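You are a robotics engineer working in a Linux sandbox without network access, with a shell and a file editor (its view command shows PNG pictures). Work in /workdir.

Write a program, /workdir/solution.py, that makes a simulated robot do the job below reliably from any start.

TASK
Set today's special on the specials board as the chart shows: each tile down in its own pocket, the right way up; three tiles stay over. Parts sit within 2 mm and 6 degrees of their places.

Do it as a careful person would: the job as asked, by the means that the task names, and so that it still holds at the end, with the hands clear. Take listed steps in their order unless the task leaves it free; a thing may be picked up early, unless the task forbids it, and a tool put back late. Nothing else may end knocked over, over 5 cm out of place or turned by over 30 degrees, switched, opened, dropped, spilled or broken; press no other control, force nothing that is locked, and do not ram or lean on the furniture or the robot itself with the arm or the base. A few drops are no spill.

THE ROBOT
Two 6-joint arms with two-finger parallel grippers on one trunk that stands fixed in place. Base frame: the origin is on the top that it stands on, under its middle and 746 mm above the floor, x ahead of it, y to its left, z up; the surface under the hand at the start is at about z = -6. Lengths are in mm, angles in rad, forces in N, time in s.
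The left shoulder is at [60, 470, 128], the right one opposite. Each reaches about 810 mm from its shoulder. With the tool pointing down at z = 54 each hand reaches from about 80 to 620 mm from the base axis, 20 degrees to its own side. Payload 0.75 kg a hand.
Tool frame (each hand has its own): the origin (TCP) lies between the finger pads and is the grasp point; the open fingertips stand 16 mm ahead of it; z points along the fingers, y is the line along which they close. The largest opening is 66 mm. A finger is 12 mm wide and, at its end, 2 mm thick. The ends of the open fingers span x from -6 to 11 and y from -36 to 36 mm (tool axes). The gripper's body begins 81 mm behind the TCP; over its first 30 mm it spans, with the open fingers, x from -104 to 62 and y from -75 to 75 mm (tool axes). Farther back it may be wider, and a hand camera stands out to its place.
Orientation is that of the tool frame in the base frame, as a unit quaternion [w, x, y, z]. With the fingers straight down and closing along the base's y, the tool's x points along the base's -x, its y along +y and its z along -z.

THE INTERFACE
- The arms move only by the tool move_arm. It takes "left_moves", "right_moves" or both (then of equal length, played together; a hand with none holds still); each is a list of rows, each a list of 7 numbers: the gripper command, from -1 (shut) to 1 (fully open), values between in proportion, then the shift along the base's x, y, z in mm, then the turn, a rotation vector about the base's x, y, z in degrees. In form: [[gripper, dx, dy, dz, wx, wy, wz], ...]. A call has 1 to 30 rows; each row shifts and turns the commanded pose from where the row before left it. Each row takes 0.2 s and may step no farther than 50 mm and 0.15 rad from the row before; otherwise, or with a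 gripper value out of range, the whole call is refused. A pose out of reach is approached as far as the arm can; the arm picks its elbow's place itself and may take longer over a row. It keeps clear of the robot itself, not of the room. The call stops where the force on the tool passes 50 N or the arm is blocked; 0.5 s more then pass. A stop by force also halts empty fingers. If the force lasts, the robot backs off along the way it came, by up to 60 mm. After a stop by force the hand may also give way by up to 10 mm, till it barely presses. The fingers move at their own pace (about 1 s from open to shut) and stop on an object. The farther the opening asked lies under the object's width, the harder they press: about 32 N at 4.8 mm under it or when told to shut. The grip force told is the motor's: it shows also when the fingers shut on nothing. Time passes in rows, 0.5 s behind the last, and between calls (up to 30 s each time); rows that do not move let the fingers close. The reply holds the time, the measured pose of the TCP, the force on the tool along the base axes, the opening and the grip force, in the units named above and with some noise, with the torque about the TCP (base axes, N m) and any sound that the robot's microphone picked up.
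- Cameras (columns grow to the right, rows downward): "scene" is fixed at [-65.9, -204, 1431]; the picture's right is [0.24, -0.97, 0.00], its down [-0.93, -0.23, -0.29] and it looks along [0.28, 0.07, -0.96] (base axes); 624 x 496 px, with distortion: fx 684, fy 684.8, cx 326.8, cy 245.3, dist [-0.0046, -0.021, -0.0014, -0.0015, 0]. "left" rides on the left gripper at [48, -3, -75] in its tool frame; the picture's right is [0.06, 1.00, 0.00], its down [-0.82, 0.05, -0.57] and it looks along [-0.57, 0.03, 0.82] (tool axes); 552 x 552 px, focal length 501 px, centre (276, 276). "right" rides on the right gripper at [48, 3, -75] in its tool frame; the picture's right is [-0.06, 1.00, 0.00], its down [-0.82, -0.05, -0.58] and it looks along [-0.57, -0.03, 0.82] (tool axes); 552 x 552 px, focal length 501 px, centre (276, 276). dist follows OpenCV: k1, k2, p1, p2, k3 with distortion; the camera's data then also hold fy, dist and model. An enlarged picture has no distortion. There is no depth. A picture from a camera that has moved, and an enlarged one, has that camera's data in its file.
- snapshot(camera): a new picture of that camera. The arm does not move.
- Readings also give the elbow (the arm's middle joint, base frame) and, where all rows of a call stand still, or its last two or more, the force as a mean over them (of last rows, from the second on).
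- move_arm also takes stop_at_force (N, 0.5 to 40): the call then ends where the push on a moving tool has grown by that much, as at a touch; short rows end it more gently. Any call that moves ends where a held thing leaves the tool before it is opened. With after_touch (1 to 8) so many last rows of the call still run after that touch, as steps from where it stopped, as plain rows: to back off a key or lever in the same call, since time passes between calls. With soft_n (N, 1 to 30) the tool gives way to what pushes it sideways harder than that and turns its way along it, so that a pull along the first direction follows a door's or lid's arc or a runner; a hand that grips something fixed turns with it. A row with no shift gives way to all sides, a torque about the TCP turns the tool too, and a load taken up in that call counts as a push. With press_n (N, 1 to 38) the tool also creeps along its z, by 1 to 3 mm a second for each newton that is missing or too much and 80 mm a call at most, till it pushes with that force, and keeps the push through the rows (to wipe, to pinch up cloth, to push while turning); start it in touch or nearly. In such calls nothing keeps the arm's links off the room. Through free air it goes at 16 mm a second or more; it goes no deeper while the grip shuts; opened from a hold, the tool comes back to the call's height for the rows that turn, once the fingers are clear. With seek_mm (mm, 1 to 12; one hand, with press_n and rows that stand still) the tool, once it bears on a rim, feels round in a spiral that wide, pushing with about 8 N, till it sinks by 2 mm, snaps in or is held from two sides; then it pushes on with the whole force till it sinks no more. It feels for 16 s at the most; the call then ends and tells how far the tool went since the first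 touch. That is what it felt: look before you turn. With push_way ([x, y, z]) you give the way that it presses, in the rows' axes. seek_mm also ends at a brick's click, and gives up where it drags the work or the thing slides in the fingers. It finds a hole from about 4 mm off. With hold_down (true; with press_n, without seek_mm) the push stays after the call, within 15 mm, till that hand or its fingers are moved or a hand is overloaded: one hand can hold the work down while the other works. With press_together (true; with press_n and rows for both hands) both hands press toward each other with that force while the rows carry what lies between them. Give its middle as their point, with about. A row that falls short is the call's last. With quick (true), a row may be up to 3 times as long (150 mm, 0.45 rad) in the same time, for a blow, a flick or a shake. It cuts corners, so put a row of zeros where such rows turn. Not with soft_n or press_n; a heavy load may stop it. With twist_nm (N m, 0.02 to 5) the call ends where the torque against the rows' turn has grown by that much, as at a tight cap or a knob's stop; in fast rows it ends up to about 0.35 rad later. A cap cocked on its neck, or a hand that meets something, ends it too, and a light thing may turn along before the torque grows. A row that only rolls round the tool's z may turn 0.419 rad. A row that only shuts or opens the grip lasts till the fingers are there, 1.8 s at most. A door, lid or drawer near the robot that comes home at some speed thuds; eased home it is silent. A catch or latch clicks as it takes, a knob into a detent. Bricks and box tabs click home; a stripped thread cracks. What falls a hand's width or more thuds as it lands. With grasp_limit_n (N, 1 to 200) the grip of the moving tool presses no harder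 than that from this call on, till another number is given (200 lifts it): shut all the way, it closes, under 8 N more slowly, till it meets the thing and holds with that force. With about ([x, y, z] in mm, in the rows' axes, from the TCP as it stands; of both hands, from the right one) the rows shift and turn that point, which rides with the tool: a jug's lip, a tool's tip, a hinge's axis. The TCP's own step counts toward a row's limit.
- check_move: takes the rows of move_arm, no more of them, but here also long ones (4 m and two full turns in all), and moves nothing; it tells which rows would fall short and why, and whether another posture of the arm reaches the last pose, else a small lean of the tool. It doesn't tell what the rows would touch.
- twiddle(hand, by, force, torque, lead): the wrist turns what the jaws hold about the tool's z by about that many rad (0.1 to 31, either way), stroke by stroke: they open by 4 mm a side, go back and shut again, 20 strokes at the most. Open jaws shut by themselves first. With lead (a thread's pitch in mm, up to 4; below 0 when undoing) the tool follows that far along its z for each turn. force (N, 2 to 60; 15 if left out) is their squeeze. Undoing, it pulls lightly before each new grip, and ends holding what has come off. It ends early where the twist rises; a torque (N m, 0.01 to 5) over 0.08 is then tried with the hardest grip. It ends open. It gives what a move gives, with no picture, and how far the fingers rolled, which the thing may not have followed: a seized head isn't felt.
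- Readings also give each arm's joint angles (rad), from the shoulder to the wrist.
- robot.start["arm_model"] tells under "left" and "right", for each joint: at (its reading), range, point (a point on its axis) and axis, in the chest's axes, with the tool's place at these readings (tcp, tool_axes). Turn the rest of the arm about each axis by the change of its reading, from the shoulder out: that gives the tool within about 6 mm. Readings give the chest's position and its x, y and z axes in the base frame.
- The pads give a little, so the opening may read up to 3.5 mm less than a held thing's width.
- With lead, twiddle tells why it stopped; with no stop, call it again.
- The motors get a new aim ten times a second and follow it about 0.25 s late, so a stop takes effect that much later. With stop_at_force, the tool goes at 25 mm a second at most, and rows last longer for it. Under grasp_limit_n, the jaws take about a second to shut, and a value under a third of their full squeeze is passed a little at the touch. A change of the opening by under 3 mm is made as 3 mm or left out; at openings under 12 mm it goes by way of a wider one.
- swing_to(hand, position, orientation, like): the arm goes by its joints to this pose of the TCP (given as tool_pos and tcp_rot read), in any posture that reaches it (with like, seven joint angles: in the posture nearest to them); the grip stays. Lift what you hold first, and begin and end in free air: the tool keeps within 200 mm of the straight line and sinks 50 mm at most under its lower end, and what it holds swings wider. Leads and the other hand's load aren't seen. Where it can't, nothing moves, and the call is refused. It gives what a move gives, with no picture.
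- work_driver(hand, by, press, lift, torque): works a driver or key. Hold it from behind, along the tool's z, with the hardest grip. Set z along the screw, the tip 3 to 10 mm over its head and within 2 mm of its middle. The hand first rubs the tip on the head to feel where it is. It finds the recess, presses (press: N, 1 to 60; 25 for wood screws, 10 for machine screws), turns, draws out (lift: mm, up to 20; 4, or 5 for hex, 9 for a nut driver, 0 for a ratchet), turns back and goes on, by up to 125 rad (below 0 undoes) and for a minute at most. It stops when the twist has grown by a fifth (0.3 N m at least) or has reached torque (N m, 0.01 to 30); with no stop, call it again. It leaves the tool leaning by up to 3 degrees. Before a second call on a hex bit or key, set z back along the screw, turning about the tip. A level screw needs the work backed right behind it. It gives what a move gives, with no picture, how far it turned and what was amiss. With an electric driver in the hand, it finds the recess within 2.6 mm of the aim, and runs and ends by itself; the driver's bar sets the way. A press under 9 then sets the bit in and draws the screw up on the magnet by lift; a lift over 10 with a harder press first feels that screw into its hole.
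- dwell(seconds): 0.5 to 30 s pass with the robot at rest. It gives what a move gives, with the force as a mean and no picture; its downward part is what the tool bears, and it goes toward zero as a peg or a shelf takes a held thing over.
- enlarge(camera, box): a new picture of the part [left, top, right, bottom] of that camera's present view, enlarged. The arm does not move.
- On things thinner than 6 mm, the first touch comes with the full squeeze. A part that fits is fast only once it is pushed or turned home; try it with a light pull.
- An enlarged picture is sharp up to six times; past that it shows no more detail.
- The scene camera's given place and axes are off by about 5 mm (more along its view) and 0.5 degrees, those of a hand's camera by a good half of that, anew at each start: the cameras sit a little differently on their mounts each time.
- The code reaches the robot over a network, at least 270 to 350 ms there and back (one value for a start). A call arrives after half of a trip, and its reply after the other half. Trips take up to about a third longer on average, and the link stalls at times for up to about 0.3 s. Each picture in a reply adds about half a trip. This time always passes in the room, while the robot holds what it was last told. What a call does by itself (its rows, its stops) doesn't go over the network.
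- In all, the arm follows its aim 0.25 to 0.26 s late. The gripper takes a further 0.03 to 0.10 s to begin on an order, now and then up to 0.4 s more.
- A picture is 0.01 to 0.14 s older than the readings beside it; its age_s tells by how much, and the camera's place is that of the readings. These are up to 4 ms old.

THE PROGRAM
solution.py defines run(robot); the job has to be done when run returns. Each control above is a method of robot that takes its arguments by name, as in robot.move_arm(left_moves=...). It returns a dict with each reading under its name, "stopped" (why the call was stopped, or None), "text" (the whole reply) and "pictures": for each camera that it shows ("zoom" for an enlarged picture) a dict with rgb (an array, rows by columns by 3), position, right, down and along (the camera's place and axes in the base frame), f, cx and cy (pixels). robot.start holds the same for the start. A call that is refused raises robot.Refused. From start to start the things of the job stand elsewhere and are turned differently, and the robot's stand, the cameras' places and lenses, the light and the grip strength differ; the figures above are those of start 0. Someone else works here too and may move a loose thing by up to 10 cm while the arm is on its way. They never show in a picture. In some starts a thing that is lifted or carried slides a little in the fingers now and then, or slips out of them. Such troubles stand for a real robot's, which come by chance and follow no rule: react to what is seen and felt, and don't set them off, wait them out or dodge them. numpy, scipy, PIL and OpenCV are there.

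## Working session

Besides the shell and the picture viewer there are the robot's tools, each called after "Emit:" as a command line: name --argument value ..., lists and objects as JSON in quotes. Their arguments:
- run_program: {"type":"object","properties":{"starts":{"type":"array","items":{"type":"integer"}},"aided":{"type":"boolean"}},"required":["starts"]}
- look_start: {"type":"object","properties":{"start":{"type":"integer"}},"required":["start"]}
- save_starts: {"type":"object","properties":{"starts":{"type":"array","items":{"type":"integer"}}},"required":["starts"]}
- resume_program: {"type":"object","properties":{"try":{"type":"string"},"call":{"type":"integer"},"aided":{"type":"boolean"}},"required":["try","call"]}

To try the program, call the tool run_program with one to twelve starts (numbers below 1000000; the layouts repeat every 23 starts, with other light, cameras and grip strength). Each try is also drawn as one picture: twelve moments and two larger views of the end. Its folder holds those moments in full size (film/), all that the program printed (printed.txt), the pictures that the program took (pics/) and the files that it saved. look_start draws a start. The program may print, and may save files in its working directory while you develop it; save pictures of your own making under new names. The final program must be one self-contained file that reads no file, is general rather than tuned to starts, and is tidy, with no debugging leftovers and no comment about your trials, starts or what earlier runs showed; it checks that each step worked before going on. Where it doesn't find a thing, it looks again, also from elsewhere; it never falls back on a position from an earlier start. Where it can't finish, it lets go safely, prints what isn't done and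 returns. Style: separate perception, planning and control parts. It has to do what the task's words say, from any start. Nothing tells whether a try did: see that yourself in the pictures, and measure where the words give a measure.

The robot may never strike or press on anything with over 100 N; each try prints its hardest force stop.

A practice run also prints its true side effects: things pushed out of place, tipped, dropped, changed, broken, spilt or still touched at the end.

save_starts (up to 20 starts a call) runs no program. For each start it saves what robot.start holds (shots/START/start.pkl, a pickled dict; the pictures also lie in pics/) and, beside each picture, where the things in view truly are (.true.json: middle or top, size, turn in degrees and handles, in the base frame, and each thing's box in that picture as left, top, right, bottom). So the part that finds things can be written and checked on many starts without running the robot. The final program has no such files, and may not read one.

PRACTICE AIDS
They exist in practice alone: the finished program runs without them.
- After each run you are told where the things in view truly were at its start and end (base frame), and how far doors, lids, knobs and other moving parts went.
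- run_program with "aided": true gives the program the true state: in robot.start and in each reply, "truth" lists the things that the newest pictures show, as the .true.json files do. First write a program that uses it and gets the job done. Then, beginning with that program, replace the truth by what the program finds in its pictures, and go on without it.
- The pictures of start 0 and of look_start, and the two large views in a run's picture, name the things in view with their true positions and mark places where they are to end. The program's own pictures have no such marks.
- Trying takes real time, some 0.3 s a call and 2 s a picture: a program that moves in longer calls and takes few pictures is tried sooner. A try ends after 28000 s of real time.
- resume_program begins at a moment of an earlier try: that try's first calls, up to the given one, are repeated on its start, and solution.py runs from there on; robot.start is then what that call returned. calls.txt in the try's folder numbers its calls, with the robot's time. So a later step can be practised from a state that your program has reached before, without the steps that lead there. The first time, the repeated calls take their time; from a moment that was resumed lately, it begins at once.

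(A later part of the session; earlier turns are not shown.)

```bash
cd /workdir && wc -l src/* && cat src/a_base.py src/b_picture.py
```

```text
  100 src/a_base.py
  144 src/b_picture.py
   99 src/c_board.py
  333 src/d_tiles.py
  148 src/e_model.py
  104 src/f_world.py
  212 src/g_plan.py
  136 src/h_arm.py
  384 src/i_job.py
 1660 total
"""Sets the tiles on the specials board as the chart shows.

Perception reads the chart and finds the board, the tiles and the fingertips in pictures.
Planning holds a self-calibrating model of each arm and chooses grasps and hand-overs.
Control moves the arms against their friction and checks every step.

Lengths are in mm and angles in rad. A pose is a 4 x 4 matrix. The frames of the board and of a
tile lie in the middle of the top face: x to the reader's right, y to the top of the text, z out.
"""
import bisect
import itertools
from collections import Counter
from dataclasses import dataclass, replace

import cv2
import numpy as np
from scipy.optimize import least_squares, linear_sum_assignment
from scipy.spatial.transform import Rotation

# ======================================================================================
# Geometry
# ======================================================================================

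UP = np.array([0.0, 0.0, 1.0])


def turn(vector):
    return cv2.Rodrigues(np.asarray(vector, float))[0]


def turn_vector(matrix):
    return Rotation.from_matrix(matrix).as_rotvec()


def nearest_turn(matrix):
    return Rotation.from_matrix(matrix).as_matrix()


def wrapped(angle):
    return (angle + np.pi) % (2 * np.pi) - np.pi


def pose(rotation=None, position=(0, 0, 0)):
    result = np.eye(4)
    if rotation is not None:
        result[:3, :3] = rotation
    result[:3, 3] = position
    return result


def inverse(frame):
    return pose(frame[:3, :3].T, -frame[:3, :3].T @ frame[:3, 3])


def apply(frame, points):
    return np.asarray(points, float) @ frame[:3, :3].T + frame[:3, 3]


def nudged(frame, step):
    """The frame shifted by step[:3] and turned about its own origin by step[3:]."""
    return pose(turn(step[3:]) @ frame[:3, :3], frame[:3, 3] + step[:3])


def difference(frame, origin):
    """The step that nudges origin into frame."""
    return np.r_[frame[:3, 3] - origin[:3, 3], turn_vector(frame[:3, :3] @ origin[:3, :3].T)]


def distance(frame, other):
    return np.linalg.norm(frame[:3, 3] - other[:3, 3])


def shifted(frame, shift):
    return pose(frame[:3, :3], frame[:3, 3] + shift)


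def flat_pose(position, heading):
    return pose(turn(UP * heading), position)


def heading_of(frame):
    return np.arctan2(frame[1, 0] - frame[0, 1], frame[0, 0] + frame[1, 1])


def tilt_of(frame):
    return np.arccos(np.clip(frame[2, 2], -1, 1))


def unit(vectors):
    return vectors / np.maximum(np.linalg.norm(vectors, axis=-1, keepdims=True), 1e-9)


def box_corners(low, high):
    return np.array(list(itertools.product(*zip(low, high))), float)


def rectangle(half_x, half_y, z=0.0):
    return np.array([[-half_x, half_y, z], [half_x, half_y, z],
                     [half_x, -half_y, z], [-half_x, -half_y, z]])


# ======================================================================================
# Perception: pictures
# ======================================================================================

def sample(image, pixels, outside=np.nan):
    """The image's values at pixels, an array of any shape that ends in (column, row)."""
    pixels = np.asarray(pixels, np.float32)
    grid = pixels.reshape(-1, pixels.shape[-2], 2)
    values = cv2.remap(image, grid, None, cv2.INTER_LINEAR, borderValue=(outside,) * 3)
    return values.reshape(pixels.shape[:-1] + image.shape[2:])


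class Picture:
    """An undistorted picture with its camera's pose in the base frame."""

    def __init__(self, data):
        self.matrix = np.array([[data["f"], 0, data["cx"] - 0.5],
                                [0, data.get("fy", data["f"]), data["cy"] - 0.5], [0, 0, 1]])
        rgb = np.ascontiguousarray(data["rgb"])
        if data.get("dist") is not None and np.any(data["dist"]):
            rgb = cv2.undistort(rgb, self.matrix, np.asarray(data["dist"], float))
        self.rgb = rgb.astype(np.float32)
        self.grey = cv2.cvtColor(self.rgb, cv2.COLOR_RGB2GRAY)
        self.focal = data["f"]
        axes = np.column_stack([data["right"], data["down"], data["along"]])
        self.camera = pose(nearest_turn(axes), data["position"])
        self.fingers = []

    @property
    def eye(self):
        return self.camera[:3, 3]

    def project(self, points):
        local = (np.asarray(points, float) - self.eye) @ self.camera[:3, :3]
        local[..., 2] = np.maximum(local[..., 2], 1.0)
        return (local @ self.matrix[:2].T) / local[..., 2:]

    def shows(self, points):
        pixels = self.project(points)
        return ((pixels > 3) & (pixels < np.subtract(self.grey.shape[::-1], 4))).all()

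    def rays(self, pixels):
        pixels = np.asarray(pixels, float)
        full = np.concatenate([pixels, np.ones(pixels.shape[:-1] + (1,))], axis=-1)
        return unit(full @ np.linalg.inv(self.matrix).T @ self.camera[:3, :3].T)

    def at_height(self, pixels, height):
        rays = self.rays(pixels)
        return self.eye + rays * (height - self.eye[2]) / np.minimum(rays[..., 2:], -1e-3)

    def scale_at(self, points):
        """Pixels per mm."""
        return self.focal / np.maximum((np.asarray(points) - self.eye) @ self.camera[:3, 2], 1.0)

    def hidden_by(self, solids):
        """The pixels behind the fingers or behind convex solids, each given by its corners."""
        mask = np.zeros(self.grey.shape, np.uint8)
        for corners in (*self.fingers, *solids):
            if ((corners - self.eye) @ self.camera[:3, 2]).min() > 1:
                cv2.fillConvexPoly(mask, cv2.convexHull(np.round(self.project(corners)).astype(np.int32)), 1)
        return mask > 0


LIGHTNESS, WARMTH, GREENNESS, ANY_COLOUR = range(4)


def colour_layers(rgb):
    """Lightness, warmth (wood against slate) and greenness, all free of the exposure."""
    red, green, blue = np.moveaxis(np.log(rgb + 12.0), -1, 0)
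    return np.stack([(red + 2 * green + blue) / 4, red - blue, green - red], axis=-1)


def find_edges(picture, layers, points, tangents, rises, layer_of, reach):
    """Looks up to reach (mm) across each edge: which are in view, which found, where, and across."""
    pixels = picture.project(points)
    tangent = picture.project(points + tangents) - pixels
    normal = unit(tangent[:, ::-1] * [1, -1])
    scale = np.sum((picture.project(points + rises) - pixels) * normal, axis=1)
    normal *= np.sign(scale)[:, None]
    span = np.clip(abs(scale) * reach, 3.0, 60.0)[:, None]
    offsets = np.arange(-int(span.max()) - 2, int(span.max()) + 3)
    lines = (pixels[:, None, None] + normal[:, None, None] * offsets[:, None]
             + tangent[:, None, None] * np.linspace(-2, 2, 5)[:, None, None])
    slopes = np.gradient(sample(layers, lines).mean(axis=1), axis=1)
    slopes = np.concatenate([slopes, np.linalg.norm(slopes, axis=2, keepdims=True)], axis=2)
    each = np.arange(len(points))
    slope = slopes[each, :, layer_of]
    in_view = np.isfinite(slope[:, abs(offsets) <= 3]).all(axis=1)
    peaks = (slope > np.roll(slope, 1, axis=1)) & (slope >= np.roll(slope, -1, axis=1)) & (abs(offsets) <= span)
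    slope = np.nan_to_num(slope)
    at = np.argmax(slope * peaks * (1 - 0.6 * (offsets / span) ** 2), axis=1)
    before, peak, after = (slope[each, at + k] for k in (-1, 0, 1))
    found = in_view & peaks[each, at] & (peak > 0.02)
    offset = offsets[at] + 0.5 * (after - before) / np.maximum(2 * peak - before - after, 1e-6)
    return in_view, found, pixels + normal * offset[:, None], normal


def pixel_jacobian(picture, points, origin):
    """How the points' pixels move as their frame, at origin, is nudged: n x 2 x 6."""
    rotation = picture.camera[:3, :3]
    local = (points - picture.eye) @ rotation
    depth = np.maximum(local[:, 2], 1.0)[:, None, None]
    shift = (rotation.T[:2] - local[:, :2, None] / depth * rotation.T[2]) * picture.focal / depth
    return np.concatenate([shift, np.cross((points - origin)[:, None], shift)], axis=2)


@dataclass
class Fit:
    frame: np.ndarray
    in_view: int              # how many of the thing's edge points the picture should show
    count: int                # how many of them it shows in their places

    @property
    def support(self):
        return self.count / max(self.in_view, 1)


def fit_edges(picture, layers, edges_from, guess, spread, reaches):
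    """Refines a thing's pose on its edges; spread tells per axis how far the guess may be off.

    edges_from(eye) lists (point, tangent, way in which the layer rises, layer, weight).
    """
    prior = np.diag(1 / np.square(spread))
    frame = guess
    for reach in reaches:
        points, tangents, rises, layer_of, weights = map(np.array, zip(*edges_from(apply(inverse(frame), picture.eye))))
        in_view, found, pixels, normal = find_edges(picture, layers, apply(frame, points), tangents @ frame[:3, :3].T,
                                                    rises @ frame[:3, :3].T, layer_of, reach)
        if found.sum() < 8:
            return Fit(guess, int(in_view.sum()), 0)
        points, pixels, normal, weights = points[found], pixels[found], normal[found], weights[found]
        scale = picture.scale_at(apply(frame, points))
        noise = 1.0 + 0.25 * scale
        for tolerance in np.array([1.0, 0.6, 0.4, 0.25, 0.2, 0.2]) * reach:
            world = apply(frame, points)
            miss = np.sum((pixels - picture.project(world)) * normal, axis=1)
            slopes = np.einsum("ni,nij->nj", normal, pixel_jacobian(picture, world, frame[:3, 3]))
            weight = weights / (noise * (1 + (miss / np.maximum(tolerance * scale, 1.0)) ** 2)) ** 2
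            information = slopes.T @ (slopes * weight[:, None])
            pull = slopes.T @ (weight * miss) + prior @ difference(guess, frame)
            frame = nudged(frame, np.linalg.solve(information + prior, pull))
    return Fit(frame, int(in_view.sum()), int(np.sum(abs(miss) < noise)))
```

```bash
cd /workdir && cat src/c_board.py src/d_tiles.py
```

```text
# ======================================================================================
# Perception: the board
# ======================================================================================

ROWS, COLUMNS = 3, 6
CELLS = list(itertools.product(range(ROWS), range(COLUMNS)))
BOARD_HALF = (135.0, 128.0)
BOARD_HEIGHT = 20.0
SLATE_HALF = (123.5, 116.6)       # inside the wooden frame
FRAME_RISE = 0.8
HEADER_Y = 79.3
POCKET_PITCH = (40.0, 62.0)
TOP_ROW_Y = 42.1
POCKET_HALF = (17.5, 21.3)
POCKET_DEPTH = 4.1
CHAMFER = 1.55


def pocket_middle(cell):
    return np.array([(cell[1] - (COLUMNS - 1) / 2) * POCKET_PITCH[0],
                     TOP_ROW_Y - cell[0] * POCKET_PITCH[1], 0.0])


def board_pattern(step):
    """A top view of the empty board in colour layers, step mm to the pixel."""
    x, y = np.meshgrid(*(np.arange(step / 2 - half, half, step) for half in BOARD_HALF))
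    rgb = np.empty(x.shape + (3,), np.float32)
    rgb[:] = (135, 95, 60)
    inside = (abs(x) < SLATE_HALF[0]) & (abs(y) < SLATE_HALF[1])
    rgb[inside] = (55, 56, 58)
    rgb[inside & (y > HEADER_Y)] = (45, 85, 68)
    rgb[(abs(x) < 90) & (abs(y - 98) < 12)] = (95, 120, 100)
    for cell in CELLS:
        middle = pocket_middle(cell)
        rgb[(abs(x - middle[0]) < POCKET_HALF[0]) & (abs(y - middle[1]) < POCKET_HALF[1])] = (90, 93, 97)
    return colour_layers(rgb), np.array([x[0, 0], y[0, 0]])


def search_board(picture, around, reach, sweep, solids=(), step=3.0):
    """The level pose within reach and sweep of a guess that looks most like the board."""
    pattern, corner = board_pattern(step)
    pattern = cv2.GaussianBlur(pattern, (0, 0), 1.0)
    pattern -= cv2.GaussianBlur(pattern, (0, 0), 8.0)
    layers = colour_layers(cv2.GaussianBlur(picture.rgb, (0, 0), max(
        0.5, 0.4 * step * float(picture.scale_at(around[:3, 3]).clip(0, 4)))))
    layers[picture.hidden_by(solids)] = np.nan
    x, y = (np.arange(corner[axis] - reach, reach - corner[axis], step) for axis in (0, 1))
    grid = np.stack([*np.meshgrid(x, y), np.zeros((len(y), len(x)))], axis=-1)
    best_score, best = -1.0, None
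    for angle in np.linspace(-sweep, sweep, 2 * int(sweep / 0.04) + 1):
        frame = flat_pose(around[:3, 3], heading_of(around) + angle)
        view = sample(layers, picture.project(apply(frame, grid)))
        seen = np.isfinite(view).astype(np.float32)
        view = np.nan_to_num(view)
        fine, broad = (cv2.GaussianBlur(view, (0, 0), blur)
                       / (cv2.GaussianBlur(seen, (0, 0), blur) + 1e-3) for blur in (1.0, 8.0))
        view = np.clip(fine - broad, -0.35, 0.35) * seen
        scores = cv2.matchTemplate(view, pattern, cv2.TM_CCORR) / np.sum(pattern ** 2)
        row, column = np.unravel_index(scores.argmax(), scores.shape)
        if scores[row, column] > best_score:
            best_score = scores[row, column]
            best = frame @ pose(position=[x[column] - corner[0], y[row] - corner[1], 0])
    return best


def board_edges(eye, filled):
    """The edges of the empty pockets, the frame and the header, as seen from the eye."""
    edges = []

    def add(middle, outward, steps, offsets, layer, sign):
        """Of a wall's steps (outset, height) the one that shows innermost makes the edge."""
        along = np.cross(UP, outward)
        across = (eye - middle) @ outward
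        outset, height = min(steps, key=lambda step: (step[0] - across) / max(eye[2] - step[1], 1.0))
        edges.extend((middle + outward * outset + UP * height + along * offset,
                      along, outward * sign, layer, 1.0) for offset in offsets)

    for axis, sign in itertools.product((0, 1), (-1, 1)):
        outward = np.eye(3)[axis] * sign
        half = POCKET_HALF[axis]
        wall = [(half, -POCKET_DEPTH), (half, -CHAMFER), (half + CHAMFER, 0.0)]
        for cell in CELLS:
            if cell not in filled:
                add(pocket_middle(cell), outward, wall,
                    np.linspace(-0.7, 0.7, 5) * POCKET_HALF[1 - axis], LIGHTNESS, -1)
        wall = [(SLATE_HALF[axis], 0.0), (SLATE_HALF[axis], FRAME_RISE)]
        add(np.zeros(3), outward, wall, np.linspace(-108, 108, 37), WARMTH, 1)
    add(np.zeros(3), np.eye(3)[1], [(HEADER_Y, 0.0)], np.linspace(-115, 115, 39), GREENNESS, 1)
    return edges


def fit_board(picture, guess, spread, filled=(), solids=(), reach=14.0):
    """Refines the board's pose, leaving out the filled pockets and what the solids hide."""
    layers = colour_layers(cv2.GaussianBlur(picture.rgb, (0, 0), 1.0))
    layers[picture.hidden_by(solids)] = np.nan
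    return fit_edges(picture, layers, lambda eye: board_edges(eye, filled), guess, spread,
                     np.geomspace(reach, 1.5, 5))


# ======================================================================================
# Perception: the chart and the tiles
# ======================================================================================

TILE = np.array([34.0, 42.0, 17.0])
TILE_ROUNDING = 1.0
BAR_HALF, BAR_Y = (11.4, 1.2), -14.8          # the bar under each glyph tells the right way up
FACE_SIZE = (58, 74)                          # pixels of a face's patch
FACE_MAP = np.array([[0.5, 0, -14.25], [0, -0.5, 18.25], [0, 0, 1]])     # from these to mm
CHART_PITCH = np.array([37.5, 51.3])          # on the scale on which its tiles have their true size
CHART_FRAME = (-25.0, 212.8, -135.0, 58.0)
CHART_SHEET = (-75.0, 263.0, -142.0, 92.0)
INK_LEVELS = (0.5, 0.6, 0.4, 0.7, 0.3, 0.8, 0.24, 0.19, 0.15, 0.11)       # from dark to bright
MISMATCH_LIMIT = 0.5


def blobs(mask):
    """Area, middle and second moments of each connected patch of a mask."""
    count, labels, stats, middles = cv2.connectedComponentsWithStats(mask.astype(np.uint8))
    owner = labels[rows, columns]
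    offsets = np.column_stack([columns, rows]) - middles[owner]
    area = stats[:, cv2.CC_STAT_AREA].astype(float)
    moments = np.stack([np.bincount(owner, offsets[:, i] * offsets[:, j], count)
                        for i in (0, 1) for j in (0, 1)], axis=1).reshape(-1, 2, 2)
    keep = (area >= 12) & (np.arange(count) > 0)
    return area[keep], middles[keep], moments[keep] / area[keep, None, None] + np.eye(2) / 12


def find_marks(picture):
    """Bars with a glyph beside them, as (light ink?, [bar's left end, right end, glyph's middle])."""
    green = cv2.GaussianBlur(picture.rgb[..., 1], (0, 0), 0.7)
    marks = []
    levels = np.interp(INK_LEVELS, (0, 1), np.percentile(green, [1, 99.8]))
    for light, level in itertools.product((False, True), levels):
        area, middles, moments = blobs((green > level) == light)
        spreads, axes = np.linalg.eigh(moments)
        width, length = np.sqrt(12 * spreads).T
        is_bar = (length > 2.8 * width) & (length < 25 * width) & (area > 0.8 * length * width)
        for bar in np.nonzero(is_bar & (length > 9))[0]:
            offsets = middles - middles[bar]
            along = axes[bar, :, 1]
            across = offsets @ [along[1], -along[0]]
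            near = ((abs(across) > 2.5 * width[bar]) & (abs(across) < 12 * width[bar])
                    & (abs(offsets @ along) < abs(across) + 0.1 * length[bar])
                    & (area > 0.9 * area[bar]) & (area < 10 * area[bar]))
            for glyph in np.nonzero(near)[0]:
                half = along * np.sign(across[glyph]) * length[bar] / 2
                mark = np.array([middles[bar] - half, middles[bar] + half, middles[glyph]])
                if not any(light == other_light and abs(mark - other).max() < 0.07 * length[bar]
                           for other_light, other in marks):
                    marks.append((light, mark))
    return marks


def plane_grid(xs, ys):
    return np.stack(np.meshgrid(xs, ys), axis=-1).astype(float)


def mapped(homography, points):
    points = np.asarray(points, float)
    return cv2.perspectiveTransform(points.reshape(1, -1, 2), homography).reshape(points.shape)


def mark_map(mark, glyph_middle):
    """The map from a face's own mm to the picture that its mark implies."""
    own = np.float32([[-BAR_HALF[0], BAR_Y], [BAR_HALF[0], BAR_Y], glyph_middle])
    return np.vstack([cv2.getAffineTransform(own, np.float32(mark)), [0, 0, 1]])


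def chart_middle(cell):
    return CHART_PITCH * [cell[1], -cell[0]]


def chart_lattice(marks):
    """The largest set of marks that stand in rows and columns, as {(row, column): mark}."""
    maps = [mark_map(mark, (-0.8, 3.6)) for _, mark in marks]
    bars = np.array([mark[:2] for _, mark in marks])
    ends = np.array([[-BAR_HALF[0], BAR_Y], [BAR_HALF[0], BAR_Y]])
    largest = {}
    for seed in range(len(marks)):
        cells, queue = {(0, 0): seed}, [(0, 0)]
        for cell in queue:
            local = mapped(np.linalg.inv(maps[cells[cell]]), bars)
            for step in ((0, 1), (0, -1), (1, 0), (-1, 0), (0, 2), (0, -2)):
                miss = abs(local - ends - chart_middle(step)).max(axis=(1, 2))
                other = (cell[0] + step[0], cell[1] + step[1])
                if miss.min() < 9 and other not in cells and len(cells) < len(CELLS):
                    cells[other] = int(miss.argmin())
                    queue.append(other)
        largest = max(largest, cells, key=len)
    return {cell: marks[index][1] for cell, index in largest.items()}


@dataclass(eq=False)
class Glyph:
    light: bool
    ink: np.ndarray
    middle: np.ndarray


@dataclass(eq=False)
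class Face:
    glyph: Glyph              # None for a tile that the chart doesn't show
    mismatch: float
    homography: np.ndarray


@dataclass
class Chart:
    cells: dict               # (row, column): Glyph, for the pockets that get a tile
    eye: np.ndarray
    sheet: np.ndarray         # its corners as seen from the eye, true but for their distance

    @property
    def glyphs(self):
        return list(dict.fromkeys(self.cells.values()))

    def corners(self, table_height):
        """The sheet's corners, lower ones first, given that it stands on the table."""
        return self.eye + self.sheet * (table_height - self.eye[2]) / self.sheet[:2, 2].mean()


def face_ink(picture, homography, light):
    """A face's patch, from 0 (ground) to 1 (ink); None if it has no contrast or is cut off."""
    fine = plane_grid(*(np.arange(2 * size) / 2 - 0.25 for size in FACE_SIZE))
    patch = sample(picture.rgb, mapped(homography @ FACE_MAP, fine))
    patch = cv2.GaussianBlur(cv2.resize(patch, FACE_SIZE, interpolation=cv2.INTER_AREA), (0, 0), 0.9)
    if not np.isfinite(patch).all():
        return None
    red, green = np.median(patch, axis=(0, 1))[:2]
    if light != (red > 1.35 * green):
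        return None
    shading = cv2.morphologyEx(patch[..., 0], cv2.MORPH_OPEN if light else cv2.MORPH_CLOSE, np.ones((19, 19)))
    even = patch[..., 1] / (cv2.GaussianBlur(shading, (0, 0), 2.0) + 1)
    ground, ink = np.percentile(even, [30, 96] if light else [70, 4])
    if abs(ink - ground) < 0.25 * max(ink, ground) or shading.min() < 0.3 * np.median(shading):
        return None
    return np.clip((even - ground) / (ink - ground), 0, 1).astype(np.float32)


def mismatch(ink, other):
    """The worst local difference of two patches: near 1 where one has a stroke that the other lacks."""
    def excess(first, second):
        return cv2.GaussianBlur(first - cv2.dilate(second, np.ones((3, 3))), (0, 0), 1.0)[2:-2, 2:-2].max()
    return max(excess(ink, other), excess(other, ink))


def lying_map(picture, mark, glyph_middle):
    """The map that a mark implies, with the perspective of a face that lies about level."""
    level = picture.matrix @ picture.camera[:3, :3].T @ np.diag([1.0, 1.0, -1.0])
    flat = mapped(np.linalg.inv(level), mark)
    if glyph_middle is None:
        glyph_middle, flat[2] = (0, BAR_Y + 2 * BAR_HALF[0]), flat[:2].mean(axis=0) + (flat[1] - flat[0])[::-1] * [-1, 1]
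    return level @ mark_map(flat, glyph_middle)


def match_glyph(picture, mark, glyph):
    """The marked face, if it bears this glyph."""
    homography = lying_map(picture, mark, glyph.middle)
    ink = face_ink(picture, homography, glyph.light)
    if ink is None or cv2.matchTemplate(ink, glyph.ink, cv2.TM_CCOEFF_NORMED)[0, 0] < 0.5:
        return None
    criteria = (cv2.TERM_CRITERIA_COUNT | cv2.TERM_CRITERIA_EPS, 20, 1e-4)
    try:
        warp = cv2.findTransformECC(glyph.ink, ink, np.eye(3, dtype=np.float32),
                                    cv2.MOTION_HOMOGRAPHY, criteria, None, 5)[1]
    except cv2.error:
        warp = np.eye(3)
    aligned = homography @ FACE_MAP @ warp @ np.linalg.inv(FACE_MAP)
    ink = face_ink(picture, aligned, glyph.light)
    if ink is None or mismatch(ink, glyph.ink) > MISMATCH_LIMIT:
        return None
    return Face(glyph, mismatch(ink, glyph.ink), aligned)


def match_stranger(picture, mark, light):
    """The marked face, if it looks like that of any level tile: ink in the middle, none at the rim."""
    homography = lying_map(picture, mark, None)
    ink = face_ink(picture, homography, light)
    if ink is None or ink[8:58].mean() < 0.12:
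        return None
    rim = np.r_[ink[:, [0, -1]].ravel(), ink[[0, -1]].ravel()].mean()
    return Face(None, 1 + rim, homography) if rim < 0.2 else None


def chart_map(picture, lattice):
    """The map from the chart's mm to the picture that lays its frame on warm colour, and its marks."""
    left, right, bottom, top = CHART_FRAME
    ring = np.vstack([plane_grid([left, right], np.linspace(bottom, top, 12)).reshape(-1, 2),
                      plane_grid(np.linspace(left, right, 12), [bottom, top]).reshape(-1, 2)])
    warmth = colour_layers(cv2.GaussianBlur(picture.rgb, (0, 0), 1.0))[..., 1].copy()
    corners = {(row - up, column - back) for row, column in lattice for up, back in CELLS}
    windows = [{(down, on): lattice[row + down, column + on] for down, on in CELLS
                if (row + down, column + on) in lattice} for row, column in corners]
    options = []
    for window in windows:
        if len(window) == max(map(len, windows)) > COLUMNS:
            own = np.array([chart_middle(cell) + [0, BAR_Y] for cell in window])
            seen = np.array([mark[:2].mean(axis=0) for mark in window.values()])
            homography = cv2.findHomography(own, seen, cv2.RANSAC, 3.0)[0]
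            if homography is not None:
                options.append((sample(warmth, mapped(homography, ring), 0).mean(), homography, window))
    return max(options, key=lambda option: option[0])[1:] if options else (None, {})


def shows_gap(picture, homography):
    """Whether a cell of the chart is an even grey field, lighter than the slate around it."""
    field = sample(picture.grey, mapped(homography, plane_grid(np.arange(-12, 12), np.arange(-16, 16))))
    field = field.reshape(4, 8, 3, 8).mean(axis=(1, 3))
    slate = np.median(sample(picture.grey, mapped(homography, plane_grid(np.arange(-12, 12), [-25.5, 24]))))
    return field.min() > 1.2 * slate and field.max() < 1.3 * field.min()


def plane_poses(picture, homography, corners):
    """The two poses of a plane that explain its map into the picture, the better one first."""
    _, turns, shifts, _ = cv2.solvePnPGeneric(corners, mapped(homography, corners[:, :2]), picture.matrix,
                                              None, flags=cv2.SOLVEPNP_IPPE)
    return [picture.camera @ pose(turn(vector), shift.ravel()) for vector, shift in zip(turns, shifts)
            if np.isfinite(vector).all() and np.isfinite(shift).all()]


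def read_chart(picture):
    """The chart, if every one of its cells can be read in the picture."""
    marks = find_marks(picture)
    homography, marked = chart_map(picture, chart_lattice(marks)) if marks else (None, {})
    if homography is None:
        return None
    hidden = picture.hidden_by([]).astype(np.float32)
    cells = {}
    for cell in CELLS:
        x, y = chart_middle(cell)
        to_picture = homography @ np.array([[1, 0, x], [0, 1, y], [0, 0, 1]])
        if sample(hidden, mapped(to_picture, plane_grid(range(-15, 16, 3), range(-18, 19, 3))), 1).any():
            return None
        if shows_gap(picture, to_picture):
            continue
        if cell not in marked:
            return None
        light = face_ink(picture, to_picture, True) is not None
        ink = face_ink(picture, to_picture, light)
        if ink is None or ink[:, [0, -1]].max() > 0.7:
            return None
        area, middles, _ = blobs(ink > 0.5)
        glyph = Glyph(light, ink, mapped(FACE_MAP, middles[area.argmax()]))
        cells[cell] = next((known for known in cells.values()
                            if known.light == light and mismatch(ink, known.ink) < 0.3), glyph)
    left, right, bottom, top = CHART_SHEET
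    corners = np.array([[left, bottom, 0], [right, bottom, 0], [right, top, 0], [left, top, 0]])
    frames = plane_poses(picture, homography, corners)
    return Chart(cells, picture.eye, apply(frames[0], corners) - picture.eye) if frames else None


def find_faces(picture, glyphs, solids=()):
    """All tile faces in the picture but those on or behind the solids."""
    hidden = picture.hidden_by(solids)
    faces = []
    for light, mark in find_marks(picture):
        if not hidden[int(mark[2, 1]), int(mark[2, 0])] and picture.rays(mark)[:, 2].max() < -0.2:
            faces += [match_glyph(picture, mark, glyph) for glyph in glyphs if glyph.light == light]
            faces.append(match_stranger(picture, mark, light))
    distinct = []
    for face in sorted(filter(None, faces), key=lambda face: face.mismatch):
        middle = mapped(face.homography, [0, 0])
        if all(np.linalg.norm(mapped(np.linalg.inv(other.homography), middle)) > 24 for other in distinct):
            distinct.append(face)
    return distinct


def level_pose(picture, face, height):
    """The pose of a face that is taken to lie level at a height."""
    middle, left, right = picture.at_height(mapped(face.homography, [[0, 0], [-10, 0], [10, 0]]), height)
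    return flat_pose(middle, np.arctan2(*(right - left)[1::-1]))


def level_scale(picture, face, height):
    """How large the face is against a tile's, if it lies level at this height."""
    left, right = picture.at_height(mapped(face.homography, [[-10, 0], [10, 0]]), height)
    return np.linalg.norm(right - left) / 20


def tile_corners(frame, margin=0.0):
    return apply(frame, box_corners(-TILE * [0.5, 0.5, 1] - margin, TILE * [0.5, 0.5, 0] + margin))


def misfit(frame, other):
    """How far a tile's corners in one pose lie from those in another, at the most along any axis."""
    return abs(tile_corners(frame) - tile_corners(other)).max()


def tile_edges(eye):
    """The outline of a tile, the creases between its visible faces and the edges of its bar."""
    edges = []
    axes = np.eye(3)
    half = TILE / 2 - TILE_ROUNDING
    for axis, first, second in itertools.product(range(3), (-1, 1), (-1, 1)):
        normals = np.array([axes[axis - 1] * first, axes[axis - 2] * second])
        middle = normals.sum(axis=0) * half - UP * TILE[2] / 2
        view = unit((eye - middle) * (1 - axes[axis]))
        widths = (normals @ view) * TILE[[axis - 2, axis - 1]]
        across = np.cross(axes[axis], view)
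        if widths.max() < 0 or 0 < widths.min() < 2 or abs(unit(eye - middle)[axis]) > 0.96:
            continue
        if widths.min() > 0:
            outward, weight = unit(normals.sum(axis=0)), 0.3
        else:
            outward, weight = across * np.sign(across @ normals.sum(axis=0)), 1.0
        edges.extend((middle + outward * TILE_ROUNDING + axes[axis] * offset, axes[axis] / 2, across, ANY_COLOUR, weight)
                     for offset in np.linspace(2.5 - half[axis], half[axis] - 2.5, int(half[axis] * 0.8)))
    for sign in (-1, 1):
        edges.extend((np.array([x, BAR_Y + sign * BAR_HALF[1], 0]), axes[0] / 2, axes[1] * sign, 1, 0.1)
                     for x in np.linspace(-9, 9, 7))
        edges.append((np.array([sign * BAR_HALF[0], BAR_Y, 0]), axes[1] / 4, axes[0] * sign, 1, 2.0))
    return edges


def face_poses(picture, face):
    """The poses that a face may have, from its map alone."""
    frames = plane_poses(picture, face.homography, rectangle(11, 15))
    frames += [level_pose(picture, face, frame[2, 3]) for frame in frames[:1]]
    return [frame for frame in frames if tilt_of(frame) < 1.2]


def measure_tile(picture, glyph, guesses, held=False):
    """A tile's pose from a close picture; None if its edges don't show."""
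    layers = cv2.GaussianBlur(picture.rgb, (0, 0), 1.0) / (-100 if glyph.light else 100)
    if not held:
        layers[picture.hidden_by([])] = np.nan
    fits = [fit_edges(picture, layers, tile_edges, guess, [15] * 3 + [0.3] * 3, (3.0, 2.0, 1.2, 1.0))
            for guess in guesses if picture.shows(apply(guess, rectangle(*TILE[:2] / 2)))]
    best = max(fits, key=lambda fit: fit.support, default=None)
    return best.frame if best and best.support > 0.6 and best.count > 35 else None
```

```bash
cd /workdir && cat src/e_model.py src/f_world.py
```

```text
# ======================================================================================
# Planning: the arms' geometry
# ======================================================================================

JOINTS = [0, 1, 3, 4, 5, 6]                   # those of the seven readings that move
DOWN = np.diag([-1.0, 1.0, -1.0])
WRIST = np.array([0.0, 0.0, -200.0])          # in the tool frame
FINGERTIP = np.array([3.7, 0.0, 16.2])
WRIST_REACH = 600.0
OPEN = 66.0
ERROR_SPREAD = np.array([0.02] * 3 + [0.06] * 3 + [3.0] * 3 + [0.006] * 3)    # joints, camera mount


class ArmModel:
    """An arm's kinematics, with the errors of its joint readings and of its camera's mount."""

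    def __init__(self, start, side):
        data = start["arm_model"][side]
        chest = pose(np.transpose(start["chest axes"]), start["chest position"])
        self.side = side
        self.at, self.limits = (np.array(data[key])[JOINTS] for key in ("at", "range"))
        self.points = apply(chest, data["point"])[JOINTS]
        self.axes = unit(np.array(data["axis"])[JOINTS] @ chest[:3, :3].T)
        self.shoulder = self.points[1]
        self.outward = np.sign(self.shoulder[1])
        self.start_tool = chest @ pose(nearest_turn(np.transpose(data["tool_axes"])), data["tcp"])
        self.told_mount = inverse(self.start_tool) @ Picture(start["pictures"][side]).camera
        self.errors = np.zeros(len(ERROR_SPREAD))

    @property
    def mount(self):
        return nudged(self.told_mount, self.errors[6:])

    def bearing(self, point):
        return np.arctan2(point[1] - self.shoulder[1], point[0] - self.shoulder[0])

    def chain(self, joints):
        """The tool's pose as the robot tells it, and its Jacobian."""
        frame, points, axes = np.eye(4), [], []
        for point, axis, angle in zip(self.points, self.axes, joints - self.at):
            points.append(apply(frame, point))
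            axes.append(frame[:3, :3] @ axis)
            rotation = turn(axis * angle)
            frame = frame @ pose(rotation, point - rotation @ point)
        frame = frame @ self.start_tool
        return frame, np.hstack([np.cross(axes, frame[:3, 3] - points), axes]).T

    def tool(self, joints):
        """Where the tool truly is at these readings."""
        return self.chain(joints + self.errors[:6])[0]

    def place_camera(self, picture, joints, gap):
        """Tells a hand's picture where its camera and the fingers truly were."""
        tool = self.tool(joints)
        picture.camera = tool @ self.mount
        picture.fingers = [apply(tool, finger) for finger in finger_solids(gap)]

    def told_joints(self, frame, seed):
        """The readings near seed at which the robot tells this pose of the tool, if there are any."""
        joints = np.array(seed, float)
        for _ in range(25):
            tool, jacobian = self.chain(joints)
            step = np.linalg.lstsq(jacobian, difference(frame, tool), rcond=None)[0]
            joints += step / max(1.0, abs(step).max() / 0.5)
            if abs(step).max() < 1e-3:
                return joints
        return None

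    def joints_for(self, frame, seed=None, spare=0.0):
        """The readings that truly put the tool there, if the arm can with spare mm to go."""
        wrist = apply(frame, WRIST)
        if np.linalg.norm(wrist - self.shoulder) > WRIST_REACH - spare:
            return None
        if seed is None:
            bearing = self.bearing(wrist)
            roll = wrapped(heading_of(frame[:3, :3] @ DOWN) - bearing)
            seed = [-self.outward * bearing, 0.2, 1.5, 0.0, 1.5, self.outward * roll]
        joints = self.told_joints(frame, seed + self.errors[:6])
        if joints is None:
            return None
        joints = joints - self.errors[:6]
        room = np.minimum(joints - self.limits[:, 0], self.limits[:, 1] - joints).min()
        return joints if room > 0.03 + 0.005 * spare and joints[4] > 0.25 else None

    def line(self, start, goal):
        """Joints that take the tool straight from one posture to another, or None."""
        ends = [self.tool(joints)[:3, 3] for joints in (start, goal)]
        count = int(max(np.linalg.norm(ends[1] - ends[0]) / 30, abs(goal - start).max() / 0.11)) + 2
        path = [self.joints_for(pose(self.tool(seed)[:3, :3], position), seed)
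                for seed, position in zip(np.linspace(start, goal, count)[1:], np.linspace(*ends, count)[1:])]
        return None if any(joints is None for joints in path) else path


def finger_solids(gap):
    """The corners of both fingers in the tool frame, with a little to spare."""
    finger = np.vstack([box_corners([-2.5, -0.5, 16], [10, 3, 17]), box_corners([-16, -0.5, -61], [29, 16, -60])])
    return [(finger + [0, gap / 2, 0]) * [1, side, 1] for side in (-1, 1)]


def finger_points(gap):
    """Points on the outsides of the fingers' ends."""
    return np.array([[FINGERTIP[0] + x * (5.1 + 0.2 * back), side * (gap / 2 + 2 + 0.13 * back), FINGERTIP[2] - back]
                     for x in (-1, 0, 1) for side in (-1, 1) for back in (0, 10, 20, 30)])


def calibrate(models, sightings, board):
    """Sets the models' errors so that all sightings (model, joints, board in the camera's frame)
    show one level board. Returns that board and the sightings that agree with it."""
    def placed(values):
        for model, errors in zip(models, values[4:].reshape(len(models), -1)):
            model.errors = errors * ERROR_SPREAD
        return flat_pose(board[:3, 3] + 30 * values[:3], heading_of(board) + 0.03 * values[3])

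    def misses(values, chosen):
        frame = placed(values)
        return np.array([difference(model.tool(joints) @ model.mount @ seen, frame)
                         for model, joints, seen in chosen]) / [0.5, 0.5, 0.5, 0.003, 0.003, 0.0015]

    values, chosen = np.zeros(4 + len(models) * len(ERROR_SPREAD)), sightings
    for tolerance in (30.0, 10.0, 6.0):
        if chosen:
            values = least_squares(lambda trial: np.r_[misses(trial, chosen).ravel(), trial], values,
                                   loss="soft_l1", f_scale=tolerance / 3, max_nfev=10).x
            worst = abs(misses(values, sightings)).max(axis=1)
            chosen = list(itertools.compress(sightings, worst < tolerance))
    return placed(values), chosen


def calibrate_on_views(models, views, board):
    """Calibrates on views (model, picture, joints) of the board; returns it, or None if too few show it.

    Each round's models tell better where to look for the board, so more of the slanting views join in.
    """
    for _ in range(3):
        sightings = []
        for model, picture, joints in views:
            model.place_camera(picture, joints, OPEN)
            fit = fit_board(picture, search_board(picture, board, 60, 0.12), [30] * 3 + [0.1] * 3)
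            if fit.support > 0.8 and fit.count > 40:
                sightings.append((model, joints, inverse(picture.camera) @ fit.frame))
        board, sightings = calibrate(models, sightings, board)
        if len(sightings) == len(views):
            break
    if all(sum(sighting[0] is model for sighting in sightings) >= 4 for model in models):
        return board
    calibrate(models, [], board)
    return None

# ======================================================================================
# Planning: what is known of the work
# ======================================================================================

@dataclass(eq=False)
class Tile:
    glyph: Glyph
    frame: np.ndarray
    exact: bool               # measured from close by, not just taken to lie level


def is_down(frame, seat):
    """Whether a tile lies in its seat with no corner up on the pocket's rim."""
    corners = rectangle(*TILE[:2] / 2)
    miss = apply(inverse(seat) @ frame, corners) - corners
    return abs(miss).max() < POCKET_DEPTH and miss[:, 2].max() < POCKET_DEPTH / 2


class World:
    def __init__(self, board):
        self.board = board
        self.chart = None
        self.loose = []
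        self.seated = set()

    @property
    def table(self):
        return self.board[2, 3] - BOARD_HEIGHT

    @property
    def open_cells(self):
        return [cell for cell in self.chart.cells if cell not in self.seated]

    def seat(self, cell, board=None):
        """The pose of a tile that is down in this pocket."""
        board = self.board if board is None else board
        return board @ pose(position=pocket_middle(cell) + UP * (TILE[2] - POCKET_DEPTH))

    def over_board(self, frame, margin=0.0):
        return (abs(apply(inverse(self.board), frame[:3, 3])[:2]) < np.add(BOARD_HALF, margin)).all()

    def tile_frames(self, but=None):
        return [tile.frame for tile in self.loose if tile is not but] + list(map(self.seat, self.seated))

    def tile_solids(self, but=None):
        return [tile_corners(frame, 1.0) for frame in self.tile_frames(but)]

    def tiles_in(self, picture):
        """The tiles in a picture but those known to be seated, measured where they are close enough."""
        tiles = []
        for face in find_faces(picture, self.chart.glyphs, [self.chart.corners(self.table)]):
            frame = level_pose(picture, face, self.seat(CELLS[0])[2, 3])
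            if any(distance(self.seat(cell), frame) < (9 if face.glyph else 20) for cell in self.seated
                   if face.glyph in (None, self.chart.cells[cell])):
                continue
            if not self.over_board(frame):
                frame = level_pose(picture, face, self.table + 1.4 * TILE[2])
            near = face.glyph and np.linalg.norm(frame[:3, 3] - picture.eye) < 260
            measured = measure_tile(picture, face.glyph, face_poses(picture, face)) if near else None
            if measured is not None:
                tiles.append(Tile(face.glyph, measured, True))
            elif abs(level_scale(picture, face, frame[2, 3]) - 1) < (0.3 if face.glyph else 0.15):
                tiles.append(Tile(face.glyph, frame, False))
        return tiles

    def note(self, picture):
        """Brings the list of loose tiles up to date, and returns those in the picture."""
        seen = self.tiles_in(picture)
        for tile in seen:
            rivals = [other for other in self.loose if other not in seen
                      and distance(other.frame, tile.frame) < (30 if other.glyph is tile.glyph else 20)]
            if tile.glyph or not rivals:
                self.loose = [other for other in self.loose if other not in rivals] + [tile]
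        return seen

    def cells_shown_set(self, picture):
        """The cells whose tiles a picture from above shows in their places."""
        height = self.seat(CELLS[0])[2, 3]
        return {cell for face in find_faces(picture, self.chart.glyphs)
                for cell, glyph in self.chart.cells.items()
                if face.glyph is glyph and misfit(level_pose(picture, face, height), self.seat(cell)) < 3}

    def count(self, cell):
        """How many tiles with this cell's glyph are known, loose or seated."""
        glyphs = [tile.glyph for tile in self.loose] + [self.chart.cells[other] for other in self.seated]
        return glyphs.count(self.chart.cells[cell])

    def forget(self, tile):
        self.loose = [other for other in self.loose if other is not tile]

    def board_in(self, picture, guess, doubt=1.0, solids=()):
        """The board's pose in a picture, within a few times doubt (mm) of the guess.

        It is the guess itself where too little of the board is in view, and None if it lies elsewhere.
        """
        spread = [doubt, doubt, 0.7, 0.004, 0.004, 0.005 * doubt]
        fit = fit_board(picture, guess, spread, self.seated, [*self.tile_solids(), *solids], 3 + doubt)
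        if fit.support > 0.65:
            return fit.frame
        return guess if fit.in_view < 16 else None

    def is_seated(self, tile, cell, board):
        return tile.glyph is self.chart.cells[cell] and is_down(tile.frame, self.seat(cell, board))
```

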